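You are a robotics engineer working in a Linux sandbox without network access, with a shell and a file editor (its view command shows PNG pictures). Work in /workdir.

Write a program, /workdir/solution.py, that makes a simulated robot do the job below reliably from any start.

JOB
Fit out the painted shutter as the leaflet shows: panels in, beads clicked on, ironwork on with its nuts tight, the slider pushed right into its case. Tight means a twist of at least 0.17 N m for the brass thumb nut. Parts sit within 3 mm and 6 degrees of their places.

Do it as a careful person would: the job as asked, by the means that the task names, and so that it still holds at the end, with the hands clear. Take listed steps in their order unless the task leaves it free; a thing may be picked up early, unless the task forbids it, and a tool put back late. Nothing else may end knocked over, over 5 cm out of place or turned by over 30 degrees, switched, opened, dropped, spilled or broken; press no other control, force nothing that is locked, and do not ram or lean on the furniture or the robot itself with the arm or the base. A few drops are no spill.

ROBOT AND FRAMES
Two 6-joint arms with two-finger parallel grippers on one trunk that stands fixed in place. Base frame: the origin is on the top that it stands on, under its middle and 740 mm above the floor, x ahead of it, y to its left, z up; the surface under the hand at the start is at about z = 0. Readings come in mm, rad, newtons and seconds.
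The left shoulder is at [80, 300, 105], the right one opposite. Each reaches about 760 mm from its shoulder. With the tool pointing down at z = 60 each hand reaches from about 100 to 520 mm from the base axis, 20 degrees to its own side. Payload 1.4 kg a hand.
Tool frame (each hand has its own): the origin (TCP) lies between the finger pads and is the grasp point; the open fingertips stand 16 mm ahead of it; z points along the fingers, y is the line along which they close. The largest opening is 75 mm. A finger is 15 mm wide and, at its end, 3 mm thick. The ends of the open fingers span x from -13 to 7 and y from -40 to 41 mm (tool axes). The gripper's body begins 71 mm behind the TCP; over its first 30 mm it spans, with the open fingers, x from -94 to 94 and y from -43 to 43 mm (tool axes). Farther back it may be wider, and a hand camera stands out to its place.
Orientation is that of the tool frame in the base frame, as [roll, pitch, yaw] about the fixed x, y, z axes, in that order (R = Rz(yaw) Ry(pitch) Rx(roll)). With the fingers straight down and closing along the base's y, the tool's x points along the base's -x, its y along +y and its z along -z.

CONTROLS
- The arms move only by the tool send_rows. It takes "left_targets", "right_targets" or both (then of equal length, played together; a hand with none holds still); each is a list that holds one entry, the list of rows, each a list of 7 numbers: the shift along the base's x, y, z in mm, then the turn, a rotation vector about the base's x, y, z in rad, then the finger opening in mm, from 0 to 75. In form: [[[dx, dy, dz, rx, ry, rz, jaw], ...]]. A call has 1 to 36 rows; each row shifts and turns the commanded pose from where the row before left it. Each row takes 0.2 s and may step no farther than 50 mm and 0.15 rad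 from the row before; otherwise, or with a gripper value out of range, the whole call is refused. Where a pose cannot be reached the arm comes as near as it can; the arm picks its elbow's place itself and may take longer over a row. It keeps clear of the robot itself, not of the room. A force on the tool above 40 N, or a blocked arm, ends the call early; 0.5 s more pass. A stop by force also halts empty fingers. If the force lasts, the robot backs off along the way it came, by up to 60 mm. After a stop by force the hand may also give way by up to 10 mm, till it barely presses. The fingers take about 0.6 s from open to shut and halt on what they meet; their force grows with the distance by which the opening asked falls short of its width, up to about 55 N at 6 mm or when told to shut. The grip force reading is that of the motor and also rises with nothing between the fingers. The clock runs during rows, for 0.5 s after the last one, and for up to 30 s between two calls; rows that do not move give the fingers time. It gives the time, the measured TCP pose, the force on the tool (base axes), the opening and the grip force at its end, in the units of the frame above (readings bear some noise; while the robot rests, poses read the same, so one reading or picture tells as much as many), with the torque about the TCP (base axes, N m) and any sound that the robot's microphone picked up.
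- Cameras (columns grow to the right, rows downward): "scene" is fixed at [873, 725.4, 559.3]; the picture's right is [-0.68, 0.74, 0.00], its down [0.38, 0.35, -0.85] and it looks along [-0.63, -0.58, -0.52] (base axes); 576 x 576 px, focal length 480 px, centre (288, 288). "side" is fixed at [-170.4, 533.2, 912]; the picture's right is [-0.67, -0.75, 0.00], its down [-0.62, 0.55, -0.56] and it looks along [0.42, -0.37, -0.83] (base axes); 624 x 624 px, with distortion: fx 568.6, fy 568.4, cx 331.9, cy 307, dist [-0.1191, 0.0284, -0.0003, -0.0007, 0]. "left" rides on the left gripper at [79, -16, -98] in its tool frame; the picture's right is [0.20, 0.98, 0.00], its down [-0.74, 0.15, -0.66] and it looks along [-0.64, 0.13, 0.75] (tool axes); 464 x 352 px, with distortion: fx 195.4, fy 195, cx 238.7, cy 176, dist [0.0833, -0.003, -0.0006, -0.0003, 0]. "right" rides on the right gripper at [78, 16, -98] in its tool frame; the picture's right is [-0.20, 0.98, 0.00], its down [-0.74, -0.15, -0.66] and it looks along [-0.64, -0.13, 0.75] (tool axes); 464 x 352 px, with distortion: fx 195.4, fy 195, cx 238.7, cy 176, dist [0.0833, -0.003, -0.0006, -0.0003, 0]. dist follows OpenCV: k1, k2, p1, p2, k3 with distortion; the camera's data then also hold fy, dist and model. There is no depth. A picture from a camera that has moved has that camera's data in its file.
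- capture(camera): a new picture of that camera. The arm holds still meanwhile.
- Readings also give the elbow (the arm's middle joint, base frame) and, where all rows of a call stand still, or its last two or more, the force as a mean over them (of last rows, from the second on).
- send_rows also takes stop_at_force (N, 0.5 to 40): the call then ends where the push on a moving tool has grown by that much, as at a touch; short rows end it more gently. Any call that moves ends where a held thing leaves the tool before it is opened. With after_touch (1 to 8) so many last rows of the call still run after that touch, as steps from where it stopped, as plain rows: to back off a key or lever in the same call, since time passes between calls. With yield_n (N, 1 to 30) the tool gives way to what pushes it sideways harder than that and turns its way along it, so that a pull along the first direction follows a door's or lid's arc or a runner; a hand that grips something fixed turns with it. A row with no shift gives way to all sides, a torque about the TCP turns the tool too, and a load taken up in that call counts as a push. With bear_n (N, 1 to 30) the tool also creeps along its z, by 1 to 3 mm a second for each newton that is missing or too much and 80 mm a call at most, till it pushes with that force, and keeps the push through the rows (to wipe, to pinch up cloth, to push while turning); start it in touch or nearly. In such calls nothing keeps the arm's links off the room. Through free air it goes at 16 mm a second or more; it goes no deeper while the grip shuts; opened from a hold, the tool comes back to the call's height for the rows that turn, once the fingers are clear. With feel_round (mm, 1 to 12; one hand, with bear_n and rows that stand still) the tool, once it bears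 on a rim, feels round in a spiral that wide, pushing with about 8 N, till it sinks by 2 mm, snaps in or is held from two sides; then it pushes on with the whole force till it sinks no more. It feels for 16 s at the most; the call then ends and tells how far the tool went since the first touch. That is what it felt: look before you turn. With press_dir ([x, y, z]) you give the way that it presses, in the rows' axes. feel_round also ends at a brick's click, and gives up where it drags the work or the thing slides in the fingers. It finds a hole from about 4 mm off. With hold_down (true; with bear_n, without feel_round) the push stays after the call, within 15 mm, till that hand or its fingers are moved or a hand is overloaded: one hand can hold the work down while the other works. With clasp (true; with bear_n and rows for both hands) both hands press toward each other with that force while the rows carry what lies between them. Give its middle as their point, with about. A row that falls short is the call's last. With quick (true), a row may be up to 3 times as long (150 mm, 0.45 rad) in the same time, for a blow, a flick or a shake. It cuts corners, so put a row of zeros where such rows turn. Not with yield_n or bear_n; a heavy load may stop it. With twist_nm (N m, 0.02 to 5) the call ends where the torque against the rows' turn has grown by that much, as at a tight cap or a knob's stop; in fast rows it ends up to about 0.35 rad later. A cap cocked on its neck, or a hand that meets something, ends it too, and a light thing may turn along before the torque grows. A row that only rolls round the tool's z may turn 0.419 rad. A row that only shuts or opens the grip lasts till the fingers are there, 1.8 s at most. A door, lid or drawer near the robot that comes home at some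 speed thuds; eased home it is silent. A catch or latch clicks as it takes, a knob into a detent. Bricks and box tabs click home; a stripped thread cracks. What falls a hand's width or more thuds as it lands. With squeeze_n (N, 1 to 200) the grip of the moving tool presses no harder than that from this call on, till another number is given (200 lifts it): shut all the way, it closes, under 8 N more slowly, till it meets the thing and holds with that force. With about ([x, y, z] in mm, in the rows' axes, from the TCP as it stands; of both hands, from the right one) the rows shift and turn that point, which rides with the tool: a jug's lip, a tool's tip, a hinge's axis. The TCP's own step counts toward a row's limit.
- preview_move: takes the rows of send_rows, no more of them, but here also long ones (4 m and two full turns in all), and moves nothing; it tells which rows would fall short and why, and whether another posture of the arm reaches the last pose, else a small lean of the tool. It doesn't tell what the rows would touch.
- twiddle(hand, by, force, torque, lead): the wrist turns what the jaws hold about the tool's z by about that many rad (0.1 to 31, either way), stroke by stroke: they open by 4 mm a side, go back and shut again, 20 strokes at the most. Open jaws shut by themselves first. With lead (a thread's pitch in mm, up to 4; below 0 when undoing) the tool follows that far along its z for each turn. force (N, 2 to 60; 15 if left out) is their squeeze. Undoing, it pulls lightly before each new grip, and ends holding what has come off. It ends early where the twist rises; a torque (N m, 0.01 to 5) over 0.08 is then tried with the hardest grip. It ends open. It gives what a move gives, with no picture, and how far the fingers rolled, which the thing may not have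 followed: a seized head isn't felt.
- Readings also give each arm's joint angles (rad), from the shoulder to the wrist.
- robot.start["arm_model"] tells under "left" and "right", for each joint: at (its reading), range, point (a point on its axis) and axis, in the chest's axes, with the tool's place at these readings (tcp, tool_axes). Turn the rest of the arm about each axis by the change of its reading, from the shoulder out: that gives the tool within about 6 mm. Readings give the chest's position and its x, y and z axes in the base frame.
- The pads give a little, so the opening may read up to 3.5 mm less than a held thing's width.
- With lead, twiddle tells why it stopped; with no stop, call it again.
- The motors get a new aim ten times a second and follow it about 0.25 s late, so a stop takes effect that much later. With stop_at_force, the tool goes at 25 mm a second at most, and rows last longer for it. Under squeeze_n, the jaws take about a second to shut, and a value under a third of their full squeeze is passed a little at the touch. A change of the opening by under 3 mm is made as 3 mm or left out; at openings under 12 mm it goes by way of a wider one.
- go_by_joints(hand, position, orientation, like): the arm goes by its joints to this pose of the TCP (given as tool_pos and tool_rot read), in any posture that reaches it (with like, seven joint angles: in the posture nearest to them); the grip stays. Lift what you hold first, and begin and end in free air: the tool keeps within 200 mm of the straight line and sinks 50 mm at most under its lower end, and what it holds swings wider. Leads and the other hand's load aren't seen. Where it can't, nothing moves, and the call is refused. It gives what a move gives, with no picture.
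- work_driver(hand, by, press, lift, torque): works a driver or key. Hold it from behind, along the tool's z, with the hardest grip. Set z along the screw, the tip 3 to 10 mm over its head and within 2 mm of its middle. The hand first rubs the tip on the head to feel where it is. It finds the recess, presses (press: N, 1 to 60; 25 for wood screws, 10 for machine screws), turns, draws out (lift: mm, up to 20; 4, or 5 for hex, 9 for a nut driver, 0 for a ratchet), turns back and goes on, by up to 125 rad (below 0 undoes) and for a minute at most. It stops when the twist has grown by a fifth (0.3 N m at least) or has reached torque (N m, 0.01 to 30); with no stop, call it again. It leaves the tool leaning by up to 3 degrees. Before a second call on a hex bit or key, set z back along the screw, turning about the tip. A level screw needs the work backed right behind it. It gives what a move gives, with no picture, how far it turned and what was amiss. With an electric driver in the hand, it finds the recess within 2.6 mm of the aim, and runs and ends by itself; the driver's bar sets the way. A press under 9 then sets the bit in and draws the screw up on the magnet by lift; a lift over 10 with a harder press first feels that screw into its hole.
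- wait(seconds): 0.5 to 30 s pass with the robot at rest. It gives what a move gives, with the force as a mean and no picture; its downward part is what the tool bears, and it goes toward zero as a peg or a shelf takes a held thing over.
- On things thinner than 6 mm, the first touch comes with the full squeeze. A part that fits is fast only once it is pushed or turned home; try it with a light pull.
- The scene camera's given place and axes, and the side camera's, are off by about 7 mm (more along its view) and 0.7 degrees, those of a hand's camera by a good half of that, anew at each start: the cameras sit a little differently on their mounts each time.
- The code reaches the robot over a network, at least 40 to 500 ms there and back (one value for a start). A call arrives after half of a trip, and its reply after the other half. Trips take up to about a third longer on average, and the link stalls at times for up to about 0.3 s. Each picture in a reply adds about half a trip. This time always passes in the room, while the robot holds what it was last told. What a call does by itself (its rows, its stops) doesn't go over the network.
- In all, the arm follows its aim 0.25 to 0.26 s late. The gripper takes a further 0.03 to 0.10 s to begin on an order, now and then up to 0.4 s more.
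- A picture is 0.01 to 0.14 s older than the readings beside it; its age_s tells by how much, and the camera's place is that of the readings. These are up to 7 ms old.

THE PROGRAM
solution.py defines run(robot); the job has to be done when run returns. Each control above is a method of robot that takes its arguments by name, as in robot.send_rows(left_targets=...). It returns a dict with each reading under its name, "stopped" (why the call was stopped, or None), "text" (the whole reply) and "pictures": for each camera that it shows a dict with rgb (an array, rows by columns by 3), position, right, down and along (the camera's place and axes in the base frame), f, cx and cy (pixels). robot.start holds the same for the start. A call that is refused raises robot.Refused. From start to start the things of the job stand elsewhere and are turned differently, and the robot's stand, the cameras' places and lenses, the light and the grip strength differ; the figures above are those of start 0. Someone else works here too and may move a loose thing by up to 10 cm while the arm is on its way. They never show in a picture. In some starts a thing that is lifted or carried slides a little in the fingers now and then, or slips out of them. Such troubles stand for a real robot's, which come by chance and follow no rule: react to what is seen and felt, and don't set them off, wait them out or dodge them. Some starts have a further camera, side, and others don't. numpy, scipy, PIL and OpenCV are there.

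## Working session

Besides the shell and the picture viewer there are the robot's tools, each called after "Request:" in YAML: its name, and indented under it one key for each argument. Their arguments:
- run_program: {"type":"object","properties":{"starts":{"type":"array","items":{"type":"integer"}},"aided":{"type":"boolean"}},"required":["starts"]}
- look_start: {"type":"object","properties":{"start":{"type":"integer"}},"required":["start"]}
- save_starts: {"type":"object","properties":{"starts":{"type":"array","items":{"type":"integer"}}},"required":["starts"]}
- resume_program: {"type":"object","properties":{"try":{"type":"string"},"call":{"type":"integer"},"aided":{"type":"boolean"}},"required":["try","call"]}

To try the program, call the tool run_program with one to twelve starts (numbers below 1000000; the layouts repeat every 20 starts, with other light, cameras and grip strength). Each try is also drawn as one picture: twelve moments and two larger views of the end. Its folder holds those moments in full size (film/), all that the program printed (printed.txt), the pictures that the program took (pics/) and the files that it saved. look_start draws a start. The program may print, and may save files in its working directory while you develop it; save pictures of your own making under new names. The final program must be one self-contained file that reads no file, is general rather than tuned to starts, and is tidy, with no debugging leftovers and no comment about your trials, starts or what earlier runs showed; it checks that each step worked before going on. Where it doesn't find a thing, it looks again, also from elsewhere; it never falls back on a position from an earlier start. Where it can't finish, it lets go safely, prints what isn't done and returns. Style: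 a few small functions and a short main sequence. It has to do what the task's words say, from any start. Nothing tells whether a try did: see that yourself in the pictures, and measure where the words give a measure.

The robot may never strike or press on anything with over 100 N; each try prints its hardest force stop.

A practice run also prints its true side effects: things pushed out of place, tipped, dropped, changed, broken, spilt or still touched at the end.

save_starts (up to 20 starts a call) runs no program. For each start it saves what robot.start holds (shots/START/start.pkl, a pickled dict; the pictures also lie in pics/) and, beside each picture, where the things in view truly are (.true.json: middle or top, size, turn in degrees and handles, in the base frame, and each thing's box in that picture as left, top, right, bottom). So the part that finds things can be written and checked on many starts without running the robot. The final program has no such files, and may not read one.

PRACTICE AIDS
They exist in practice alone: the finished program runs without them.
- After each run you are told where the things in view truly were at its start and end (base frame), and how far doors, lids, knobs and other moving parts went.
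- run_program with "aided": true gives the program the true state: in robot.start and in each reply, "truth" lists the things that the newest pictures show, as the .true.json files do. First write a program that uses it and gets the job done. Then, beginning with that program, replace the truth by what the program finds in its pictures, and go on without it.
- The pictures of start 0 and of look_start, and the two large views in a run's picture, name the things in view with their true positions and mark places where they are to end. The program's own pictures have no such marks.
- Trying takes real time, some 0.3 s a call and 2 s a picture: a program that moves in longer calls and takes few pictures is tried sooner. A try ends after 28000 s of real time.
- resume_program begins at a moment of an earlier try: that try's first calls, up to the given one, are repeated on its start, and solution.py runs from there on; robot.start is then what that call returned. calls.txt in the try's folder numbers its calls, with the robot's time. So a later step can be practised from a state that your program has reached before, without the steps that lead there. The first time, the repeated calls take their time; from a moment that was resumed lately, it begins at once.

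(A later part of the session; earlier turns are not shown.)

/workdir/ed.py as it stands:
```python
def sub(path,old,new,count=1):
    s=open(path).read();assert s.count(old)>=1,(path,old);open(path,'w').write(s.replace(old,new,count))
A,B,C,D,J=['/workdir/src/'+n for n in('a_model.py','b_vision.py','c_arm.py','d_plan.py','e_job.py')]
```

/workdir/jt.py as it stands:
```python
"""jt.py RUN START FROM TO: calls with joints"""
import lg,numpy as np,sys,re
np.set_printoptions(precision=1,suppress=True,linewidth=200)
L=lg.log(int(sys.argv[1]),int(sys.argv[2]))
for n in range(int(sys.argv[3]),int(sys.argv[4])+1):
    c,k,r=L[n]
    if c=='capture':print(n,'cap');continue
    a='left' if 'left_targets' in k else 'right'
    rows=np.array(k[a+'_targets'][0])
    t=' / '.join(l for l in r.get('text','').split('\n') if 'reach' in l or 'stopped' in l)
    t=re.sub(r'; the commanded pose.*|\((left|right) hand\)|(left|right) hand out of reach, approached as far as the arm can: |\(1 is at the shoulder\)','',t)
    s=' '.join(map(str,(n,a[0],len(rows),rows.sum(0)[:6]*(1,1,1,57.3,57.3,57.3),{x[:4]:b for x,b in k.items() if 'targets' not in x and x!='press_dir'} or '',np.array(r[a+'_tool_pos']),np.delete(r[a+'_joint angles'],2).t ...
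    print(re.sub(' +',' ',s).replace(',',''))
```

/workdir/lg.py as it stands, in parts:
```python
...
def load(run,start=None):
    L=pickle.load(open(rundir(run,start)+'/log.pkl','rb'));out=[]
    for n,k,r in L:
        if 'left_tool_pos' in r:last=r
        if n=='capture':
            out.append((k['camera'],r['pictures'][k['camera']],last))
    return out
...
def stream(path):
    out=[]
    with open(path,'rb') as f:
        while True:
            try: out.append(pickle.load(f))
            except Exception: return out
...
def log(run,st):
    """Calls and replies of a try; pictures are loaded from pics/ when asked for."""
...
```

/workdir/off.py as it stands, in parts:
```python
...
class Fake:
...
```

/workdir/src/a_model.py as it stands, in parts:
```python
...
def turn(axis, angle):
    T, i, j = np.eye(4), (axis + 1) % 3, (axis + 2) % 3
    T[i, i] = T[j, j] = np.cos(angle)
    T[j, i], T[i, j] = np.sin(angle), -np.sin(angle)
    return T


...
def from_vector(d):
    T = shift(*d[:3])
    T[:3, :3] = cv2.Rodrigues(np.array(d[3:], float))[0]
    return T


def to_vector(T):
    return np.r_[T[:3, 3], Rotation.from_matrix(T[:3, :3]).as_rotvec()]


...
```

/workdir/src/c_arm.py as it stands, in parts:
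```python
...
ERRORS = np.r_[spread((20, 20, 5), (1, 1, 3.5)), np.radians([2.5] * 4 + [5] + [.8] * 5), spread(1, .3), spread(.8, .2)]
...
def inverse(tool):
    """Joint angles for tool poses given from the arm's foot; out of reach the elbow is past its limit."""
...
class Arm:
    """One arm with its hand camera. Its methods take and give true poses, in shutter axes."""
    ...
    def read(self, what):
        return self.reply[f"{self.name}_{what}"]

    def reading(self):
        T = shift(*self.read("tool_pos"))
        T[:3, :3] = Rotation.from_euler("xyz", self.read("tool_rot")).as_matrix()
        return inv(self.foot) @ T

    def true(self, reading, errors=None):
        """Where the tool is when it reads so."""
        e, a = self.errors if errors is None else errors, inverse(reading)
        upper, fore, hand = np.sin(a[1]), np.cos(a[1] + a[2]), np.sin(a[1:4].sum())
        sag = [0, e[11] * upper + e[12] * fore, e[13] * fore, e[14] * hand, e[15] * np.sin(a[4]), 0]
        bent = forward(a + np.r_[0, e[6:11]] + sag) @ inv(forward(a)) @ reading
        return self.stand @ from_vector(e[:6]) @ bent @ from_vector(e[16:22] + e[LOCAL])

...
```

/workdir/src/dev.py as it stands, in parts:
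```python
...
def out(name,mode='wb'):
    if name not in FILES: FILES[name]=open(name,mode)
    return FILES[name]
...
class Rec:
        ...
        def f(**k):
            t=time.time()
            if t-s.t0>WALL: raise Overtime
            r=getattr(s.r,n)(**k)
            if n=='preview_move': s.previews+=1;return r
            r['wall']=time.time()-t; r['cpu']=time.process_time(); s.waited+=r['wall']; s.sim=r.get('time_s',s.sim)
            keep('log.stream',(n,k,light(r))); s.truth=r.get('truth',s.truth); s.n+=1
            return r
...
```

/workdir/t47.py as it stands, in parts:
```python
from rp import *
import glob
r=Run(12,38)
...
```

Request:
run_program:
  starts: [38,11,37,4]
  aided: true

```text
start 38: the program ran to its end; ended at 1630 s after 978 calls; force stops 0; side effects: none; picture: runs/013_start38/film.png
truly, at the start (base frame, mm): orange shutter panel middle [230.0, 480.0, 20.0], turned -112.0 degrees; orange shutter panel middle [377.0, 543.0, 20.0], turned -15.0 degrees; black shutter hinge middle [506.0, 500.0, 17.0], turned 92.0 degrees; black shutter hinge middle [482.0, 402.0, 17.0], turned -90.0 degrees; black bow handle middle [512.0, 220.0, 31.0], turned -90.0 degrees; black tower bolt case middle [512.0, 11.0, 18.0], turned -90.0 degrees; tower bolt slider middle [512.0, -202.0, 26.0], turned -90.0 degrees; long teal bead strip middle [302.0, -190.0, 16.0], turned -90.0 degrees; long teal bead strip middle [350.0, -190.0, 16.0], turned -90.0 degrees; long teal bead strip middle [398.0, -190.0, 16.0], turned -90.0 degrees; long teal bead strip middle [446.0, -190.0, 16.0], turned -90.0 degrees; short teal bead strip middle [218.0, 389.0, 16.0], turned -90.0 degrees; short teal bead strip middle [239.0,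 358.0, 16.0], turned -90.0 degrees; short teal bead strip middle [360.0, 427.0, 16.0], turned 133.0 degrees; short teal bead strip middle [390.0, 355.0, 16.0], turned 80.0 degrees; brass thumb nut middle [264.0, -241.0, 19.0], turned -175.0 degrees
truly, at the end (base frame, mm): orange shutter panel middle [230.0, 480.0, 20.0], turned -112.0 degrees; orange shutter panel middle [377.0, 543.0, 20.0], turned -15.0 degrees; black shutter hinge middle [431.0, 240.0, 45.0], turned -91.0 degrees; black shutter hinge middle [430.0, -10.0, 45.0], turned -90.0 degrees; black bow handle middle [235.0, 209.0, 59.0], turned 90.0 degrees; black tower bolt case middle [234.0, 1.0, 46.0], turned -90.0 degrees; tower bolt slider middle [512.0, -202.0, 26.0], turned -90.0 degrees; long teal bead strip middle [302.0, -190.0, 16.0], turned -90.0 degrees; long teal bead strip middle [350.0, -190.0, 16.0], turned -90.0 degrees; long teal bead strip middle [398.0, -190.0, 16.0], turned -90.0 degrees; long teal bead strip middle [446.0, -190.0, 16.0], turned -90.0 degrees; short teal bead strip middle [218.0, 389.0, 16.0], turned -90.0 degrees; short teal bead strip middle [239.0, 358.0, 16.0], turned -90.0 degrees; short teal bead strip middle [360.0, 427.0, 16.0], turned 133.0 degrees; short teal bead strip middle [390.0, 355.0, 16.0], turned 80.0 degrees; brass thumb nut middle [415.0, 240.0, 51.0], turned -156.0 degrees

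start 11: the program ran to its end; ended at 1657 s after 1756 calls; force stops 4, the hardest at 64 N; side effects: none; picture: runs/013_start11/film.png
truly, at the start (base frame, mm): orange shutter panel middle [169.0, 566.0, 20.0], turned 136.0 degrees; orange shutter panel middle [311.0, 547.0, 20.0], turned -90.0 degrees; black shutter hinge middle [456.0, 567.0, 17.0], turned 59.0 degrees; black shutter hinge middle [424.0, 452.0, 17.0], turned -2.0 degrees; black bow handle middle [462.0, 270.0, 31.0], turned -90.0 degrees; black tower bolt case middle [462.0, 61.0, 18.0], turned -90.0 degrees; tower bolt slider middle [436.0, -173.0, 26.0], turned -91.0 degrees; long teal bead strip middle [252.0, -140.0, 16.0], turned -90.0 degrees; long teal bead strip middle [300.0, -140.0, 16.0], turned -90.0 degrees; long teal bead strip middle [348.0, -140.0, 16.0], turned -90.0 degrees; long teal bead strip middle [396.0, -140.0, 16.0], turned -90.0 degrees; short teal bead strip middle [163.0, 448.0, 16.0], turned -91.0 degrees; short teal bead strip middle [189.0, 408.0, 16.0], turned -90.0 degrees; short teal bead strip middle [311.0, 455.0, 16.0], turned -90.0 degrees; short teal bead strip middle [311.0, 408.0, 16.0], turned -90.0 degrees; brass thumb nut middle [181.0, -235.0, 19.0], turned 159.0 degrees
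truly, at the end (base frame, mm): orange shutter panel middle [176.0, 583.0, 20.0], turned 140.0 degrees; orange shutter panel middle [320.0, 574.0, 20.0], turned -86.0 degrees; black shutter hinge middle [407.0, 324.0, 45.0], turned -86.0 degrees; black shutter hinge middle [426.0, 75.0, 45.0], turned -86.0 degrees; black bow handle middle [213.0, 279.0, 59.0], turned 94.0 degrees; black tower bolt case middle [229.0, 70.0, 46.0], turned -86.0 degrees; tower bolt slider middle [495.0, -136.0, 26.0], turned -87.0 degrees; long teal bead strip middle [309.0, -115.0, 16.0], turned -86.0 degrees; long teal bead strip middle [357.0, -112.0, 16.0], turned -86.0 degrees; long teal bead strip middle [405.0, -109.0, 16.0], turned -86.0 degrees; long teal bead strip middle [453.0, -105.0, 16.0], turned -86.0 degrees; short teal bead strip middle [179.0, 465.0, 16.0], turned -86.0 degrees; short teal bead strip middle [208.0, 427.0, 16.0], turned -86.0 degrees; short teal bead strip middle [326.0, 483.0, 16.0], turned -86.0 degrees; short teal bead strip middle [330.0, 436.0, 16.0], turned -86.0 degrees; brass thumb nut middle [245.0, -215.0, 19.0], turned 163.0 degrees
CRASH

start 37: the program ran to its end; ended at 1491 s after 962 calls; force stops 0; side effects: none; picture: runs/013_start37/film.png
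truly, at the start (base frame, mm): orange shutter panel middle [221.0, 202.0, 20.0], turned -170.0 degrees; orange shutter panel middle [370.0, 241.0, 17.0], turned -113.0 degrees; black shutter hinge middle [511.0, 201.0, 17.0], turned 68.0 degrees; black shutter hinge middle [481.0, 85.0, 17.0], turned 68.0 degrees; black bow handle middle [512.0, -130.0, 31.0], turned -90.0 degrees; black tower bolt case middle [512.0, -339.0, 18.0], turned -90.0 degrees; tower bolt slider middle [512.0, -552.0, 26.0], turned -90.0 degrees; long teal bead strip middle [302.0, -540.0, 16.0], turned -90.0 degrees; long teal bead strip middle [350.0, -540.0, 16.0], turned -90.0 degrees; long teal bead strip middle [398.0, -540.0, 16.0], turned -90.0 degrees; long teal bead strip middle [446.0, -540.0, 16.0], turned -90.0 degrees; short teal bead strip middle [140.0, -69.0, 12.0], turned -81.0 degrees; short teal bead strip middle [207.0, 7.0, 16.0], turned -100.0 degrees; short teal bead strip middle [361.0, 55.0, 16.0], turned -90.0 degrees; short teal bead strip middle [361.0, 8.0, 16.0], turned -90.0 degrees; brass thumb nut middle [238.0, -663.0, 19.0], turned -151.0 degrees
truly, at the end (base frame, mm): orange shutter panel middle [222.0, 202.0, 20.0], turned -170.0 degrees; orange shutter panel middle [370.0, 242.0, 17.0], turned -112.0 degrees; black shutter hinge middle [430.0, -109.0, 45.0], turned -89.0 degrees; black shutter hinge middle [430.0, -360.0, 45.0], turned -90.0 degrees; black bow handle middle [235.0, -141.0, 59.0], turned -90.0 degrees; black tower bolt case middle [234.0, -349.0, 46.0], turned -90.0 degrees; tower bolt slider middle [512.0, -553.0, 26.0], turned -90.0 degrees; long teal bead strip middle [302.0, -540.0, 16.0], turned -90.0 degrees; long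 teal bead strip middle [350.0, -540.0, 16.0], turned -90.0 degrees; long teal bead strip middle [398.0, -540.0, 16.0], turned -90.0 degrees; long teal bead strip middle [446.0, -540.0, 16.0], turned -90.0 degrees; short teal bead strip middle [140.0, -69.0, 12.0], turned -81.0 degrees; short teal bead strip middle [207.0, 7.0, 16.0], turned -100.0 degrees; short teal bead strip middle [361.0, 55.0, 16.0], turned -90.0 degrees; short teal bead strip middle [361.0, 8.0, 16.0], turned -90.0 degrees; brass thumb nut middle [234.0, -220.0, 51.0], turned -91.0 degrees

start 4: the program ran to its end; ended at 815 s after 850 calls; force stops 6, the hardest at 54 N; side effects: none; picture: runs/013_start4/film.png
truly, at the start (base frame, mm): orange shutter panel middle [232.0, 390.0, 20.0], turned 81.0 degrees; orange shutter panel middle [361.0, 347.0, 20.0], turned -90.0 degrees; black shutter hinge middle [482.0, 360.0, 17.0], turned -90.0 degrees; black shutter hinge middle [482.0, 252.0, 17.0], turned -90.0 degrees; black bow handle middle [512.0, 70.0, 31.0], turned -90.0 degrees; black tower bolt case middle [512.0, -139.0, 18.0], turned -90.0 degrees; tower bolt slider middle [512.0, -352.0, 26.0], turned -90.0 degrees; long teal bead strip middle [302.0, -340.0, 16.0], turned -90.0 degrees; long teal bead strip middle [350.0, -340.0, 16.0], turned -90.0 degrees; long teal bead strip middle [398.0, -340.0, 16.0], turned -90.0 degrees; long teal bead strip middle [446.0, -340.0, 16.0], turned -90.0 degrees; short teal bead strip middle [239.0, 255.0, 16.0], turned -90.0 degrees; short teal bead strip middle [239.0, 208.0, 16.0], turned -90.0 degrees; short teal bead strip middle [361.0, 255.0, 16.0], turned -90.0 degrees; short teal bead strip middle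 [361.0, 208.0, 16.0], turned -90.0 degrees; brass thumb nut middle [240.0, -398.0, 19.0], turned -56.0 degrees
truly, at the end (base frame, mm): orange shutter panel middle [232.0, 390.0, 20.0], turned 82.0 degrees; orange shutter panel middle [361.0, 347.0, 20.0], turned -90.0 degrees; black shutter hinge middle [482.0, 360.0, 17.0], turned -90.0 degrees; black shutter hinge middle [482.0, 252.0, 17.0], turned -90.0 degrees; black bow handle middle [512.0, 70.0, 31.0], turned -90.0 degrees; black tower bolt case middle [512.0, -139.0, 18.0], turned -90.0 degrees; tower bolt slider middle [512.0, -353.0, 26.0], turned -90.0 degrees; long teal bead strip middle [302.0, -340.0, 16.0], turned -90.0 degrees; long teal bead strip middle [350.0, -340.0, 16.0], turned -90.0 degrees; long teal bead strip middle [398.0, -340.0, 16.0], turned -90.0 degrees; long teal bead strip middle [446.0, -340.0, 16.0], turned -90.0 degrees; short teal bead strip middle [239.0, 255.0, 16.0], turned -90.0 degrees; short teal bead strip middle [316.0, 173.0, 16.0], turned -90.0 degrees; short teal bead strip middle [362.0, 262.0, 16.0], turned -90.0 degrees; short teal bead strip middle [327.0, 109.0, 44.0], turned -91.0 degrees; brass thumb nut middle [240.0, -398.0, 19.0], turned -56.0 degrees
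```

```bash
cd /workdir; grep -v -E "track|confirm|hover|at grip .*width|set down" runs/013_start11/say.txt | sed -e 's/-0\.0\b/0/g; s/\b0\.0\b/0/g; s/  */ /g' | cut -c1-175 | head -75
```

```text
0.76 0.82 0.84 0.75 0.63 0.77 0.57 [-0.2 20.1 -0.2] [-0. -1.1 -0.2 1. 0.2 0.7 0.3 -7.1] [ 92.1 104.2 103.5]
0.83 0.83 0.78 0.78 0.79 0.78 0.80 [11.8 24.7 -2. ] [ 0.4 -0.7 0. 0.3 0.9 3.2 -0.4 1.1] [101.2 97.5 95.2]
start 11 missing [] lo0.93 lo0.90 ca0.86 lo0.90 ha0.81 lo0.87 pa0.85 pa0.85 sl0.87 sh0.88 sh0.87 sh0.86 hi0.84 nu0.91 nu0.90 nu0.90 nu0.89 hi0.80 sh0.78 nu0.76
hinge 31 left tilt 5 cost 0 (148.3 287.2 9.0 0 0 -1.9) -> (103.1 -125.0 36.7 0 0 -90.0)
 in? 59 (-0.4 -0.5 -1.0 0.3 -0.2 0) F[ 1.7 -2.2 7.2] w15.0 
 result 65 0.73 1.00 (0.2 -1.3 0 0.1 -0.2 -0.1)
hinge 65 left tilt 15 cost 0.2 (180.1 401.4 9.0 0 0 59.5) -> (103.1 125.0 36.7 0 0 -90.0)
 in? 92 (-0.2 -0.6 -0.6 -0.2 0.1 0.2) F[ 0. -0.6 9.6] w14.9 
 result 98 0.72 1.00 (0.3 -1.2 0 0 -0.2 0.1)
case 98 left tilt 15 cost 0.2 (185.3 -103.8 9.0 0 0 -89.9) -> (-93.0 -114.0 36.7 0 0 -90.0)
 in? 120 (0.5 -0.9 0.1 0 0.1 -0.3) F[ 1.8 -0.1 5.8] w17.3 
 result 126 0.77 1.00 (0.5 0.3 0 0.1 0 0.1)
handle 126 left tilt 0 cost 0 (185.4 105.3 9.0 -0.1 0 90.0) -> (-93.0 95.0 36.7 0 0 -90.0)
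 in? 149 (-0.7 0.6 0.2 0.2 -0.2 0.4) F[ 0.6 -2.6 8.9] w10.1 
 result 155 0.63 1.00 (-0.8 0.6 0.3 0 -0.1 0.2)
nut 157 right tilt 0 cost 4.4 (87.2 -417.9 9.0 0 0 -0.2) -> (0 -80.0 9.0 0 0 0)
nut 178 left tilt 10 cost 1.3 (-1.0 -79.1 9.0 0 0 -0.1) -> (88.3 125.0 39.7 0 0 60.0)
 in? 201 (-0.4 0.4 6.2 -0.2 -0.2 -0.1) F[-2.6 0.8 8.2] w22.4 
 stroke 34 1 [3][1][2][1][1][2]
 stop 6 -0.04 (1.2 1.2 -1.0 0.1 0.3 1.0) F[-0.4 -0.5 4.2] w22.9 row 6: the torque grew by the amount asked [1]0.03 0.01 0.02 -0.02 [2][1][1]
 stop 10 0.16 (-0.5 -0.5 -0.5 -0.4 -0.1 -1.4) F[1.3 0.2 1.6] w22.6 [0]0.15 0.42 0.47 strokes 10 True {''}
 result 239 0.85 1.00 (-0.2 0.6 0.1 0 -0.1 0)
nut 240 right tilt 20 cost 2.0 (133.8 -431.9 9.0 0 0 -0.1) -> (88.3 -125.0 39.7 0 0 20.0)
 in? 262 (-0.2 -0.8 5.2 0.3 -0.2 -0.1) F[-0.5 -0.5 11.1] w22.7 
 stroke 31 5 [4]
 stop 1 0.15 (3.8 -0.8 2.3 0.5 0.7 1.8) F[-5.8 -5.3 0.4] w22.7 row 1: the torque grew by the amount asked [8]CAUGHT0.17 0.07 0.06 -0.09 [7][7]CAUGHT
 stop 4 -0.03 (-5.9 6.2 -12.6 -4.1 -4.6 -2.6) F[-0.2 -1.5 13. ] w0.0 row 6: the held thing left the tool [18]CAUGHT-0.13 -0.15 -0.15 0.06 
 stop 5 0.22 (-3.8 2.5 -3.7 -10.3 -1.2 5.8) F[ 6.4 4.7 -0.8] w23.5 stops so far: 1, the hardest at 64 N [15]CAUGHT
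 stop 6 -0.01 (0.6 -1.8 -0.7 -0.4 0.1 -0.3) F[-1.4 -1.7 -0.2] w0.0 stops so far: 2, the hardest at 64 N [8]CAUGHT
 stop 7 0.02 (-2.7 -16.3 -0.7 -3.8 -1.0 1.3) F[-0.7 -1.4 -0.9] w0.0 stops so far: 3, the hardest at 64 N [1]
 stop 8 0.03 (0.3 0.8 2.1 0.1 0 -0.3) F[ 0.4 1.4 -0.9] w0.0 right hand out of reach, approached as far as the arm can: row 2 (r [21]CAUGHTstrokes 8 False {''}
 TROUBLE 322 it does not sit fast in its place F[ 1.7 1.1 -0.3] w75.0 stops so far: 3, the hardest at 64 N
 mistrust 0.17 0.55 [37.3 1. -9. ]
 mistrust 0.32 0.65 [ 14.1 -35.8 -4.6]
 mistrust 0.35 0.28 [ 13.8 -37.2 -4.4]
 locate 0.66 331 nut 3 0.48 0.40 0.50 0.66 0.56 0.43 0.48 0.56 0.51 0.42 0.59 0.32 0.30 0.30 0.27 0.32 0.25 0.25 0.25 0.27 0.23 0.32 (-28.7 -367.5 24.8 121.3 -1.6 -1.2)
nut 332 right tilt -15 cost 10.1 (-28.7 -367.5 24.8 121.3 -1.6 -1.2) -> (88.3 -1.7 38.4 6.8 16.5 134.2)
 mistrust 0.15 0.55 [ -4.3 1.5 -15.1]
 TROUBLE 334 it lies otherwise than it seemed F[ 0.3 -0.4 0.4] w75.0 stops so far: 3, the hardest at 64 N
 mistrust 0.26 0.30 [7.8 4.1 1.9]
 mistrust 0.27 0.48 [16.2 -9.3 3.2]
 mistrust 0.17 0.56 [ 25.8 -34.2 -7.1]
 locate 0.37 342 nut 3 0.15 0.15 0.14 0.18 0.16 0.17 0.16 0.15 0.16 0.17 0.17 0.39 0.22 0.36 0.37 0.37 0.13 0.33 0.24 0.23 0.26 0.12 (22.9 -417.0 25.6 -48.7 -70.6 67.1)
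 TROUBLE 342 it is out of reach F[ 1. 0.6 -0.8] w75.0 stops so far: 3, the hardest at 64 N
 mistrust 0.44 0.36 [ 19. -27.5 -6. ]
 mistrust 0.45 0.52 [ 4.8 -13.5 -2.1]
 mistrust 0.16 0.49 [-6.4 -6.6 -6.8]
 locate 0.37 349 nut 3 0.29 0.23 0.22 0.20 0.17 0.14 0.17 0.12 0.22 0.19 0.19 0.28 0.28 0.30 0.25 0.28 0.25 0.23 0.19 0.05 0.25 0.24 (-52.3 -399.0 8.3 -1.0 -1.5 -1.3)
nut 349 right tilt 20 cost 2.0 (-52.3 -399.0 8.3 -1.0 -1.5 -1.3) -> (88.3 -125.0 39.7 0 0 0)
 mistrust 0.25 0.32 [ 4.2 9. 11.1]
 TROUBLE 351 it lies otherwise than it seemed F[-0.1 -0.4 -0.4] w75.0 stops so far: 3, the hardest at 64 N
 mistrust 0.39 0.33 [ 6. 13.1 15.5]
 mistrust 0.19 0.47 [19.9 -4.3 3.1]
 mistrust 0.26 0.42 [-7.3 -4.5 -1.5]
 locate 0.48 358 nut 3 0.42 0.29 0.30 0.35 0.36 0.37 0.30 0.35 0.44 0.36 0.44 0.40 0.32 0.27 0.35 0.28 0.33 0.34 0.33 0.26 0.23 0.33 (2.5 -417.7 6.3 -2.2 1.3 1.2)
nut 358 right tilt 20 cost 2.0 (2.5 -417.7 6.3 -2.2 1.3 1.2) -> (88.3 -125.0 39.7 0 0 140.0)
 TROUBLE 360 it lies otherwise than it seemed F[ 0.5 -0.4 1.3] w75.0 stops so far: 3, the hardest at 64 N
 mistrust 0.31 0.52 [11.4 13.5 8.7]
 mistrust 0.22 0.55 [11. -7.8 -8.6]
 mistrust 0.19 0.46 [ 12.2 -16.7 -10.6]
 locate 0.32 367 nut 3 0.26 0.31 0.21 0.20 0.20 0.22 0.17 0.23 0.21 0.25 0.27 0.23 0.20 0.20 0.25 0.22 0.24 0.24 0.19 0.14 0.21 0.22 (1.7 -421.8 8.7 -2.3 0.1 -0.8)
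nut 367 right tilt 20 cost 2.0 (26.3 -431.9 9.0 0 0 -0.1) -> (88.3 -125.0 39.7 0 0 20.0)
 mistrust 0.24 0.31 [ 15.6 -16.1 6.5]
 TROUBLE 369 it lies otherwise than it seemed F[-1.3 -0.4 -0.4] w75.0 stops so far: 3, the hardest at 64 N
 mistrust 0.30 0.42 [12.2 -3. 0.3]
 mistrust 0.19 0.61 [-12.3 -3.4 -2.9]
 locate 0.28 376 nut 3 0.24 0.15 0.18 0.19 0.19 0.22 0.17 0.19 0.29 0.27 0.28 0.22 0.13 0.20 0.24 0.12 0.20 0.18 0.20 0.11 0.13 0.13 (34.2 -413.6 21.4 77.2 -57.7 -56.3)
nut 376 right tilt 20 cost 2.0 (-24.7 -418.0 9.0 0 0 0) -> (88.3 -125.0 39.7 0 0 20.0)
 mistrust 0.31 0.37 [7.2 9.8 0.6]
 TROUBLE 378 it lies otherwise than it seemed F[1.5 0.6 0.1] w75.0 stops so far: 3, the hardest at 64 N
 mistrust 0.49 0.43 [ 7.9 11.6 0.6]
 mistrust 0.23 0.59 [31.3 -2.6 1.4]
 mistrust 0.23 0.57 [-7.2 -5.6 -3.6]
 locate 0.45 385 nut 3 0.38 0.27 0.24 0.30 0.29 0.32 0.33 0.30 0.37 0.30 0.41 0.31 0.16 0.30 0.30 0.26 0.28 0.25 0.17 0.10 0.18 0.28 (55.8 -430.3 9.6 0.7 -1.1 0.9)
nut 385 right tilt 20 cost 2.0 (55.8 -430.3 9.6 0.7 -1.1 0.9) -> (88.3 -125.0 39.7 0 0 20.0)
```

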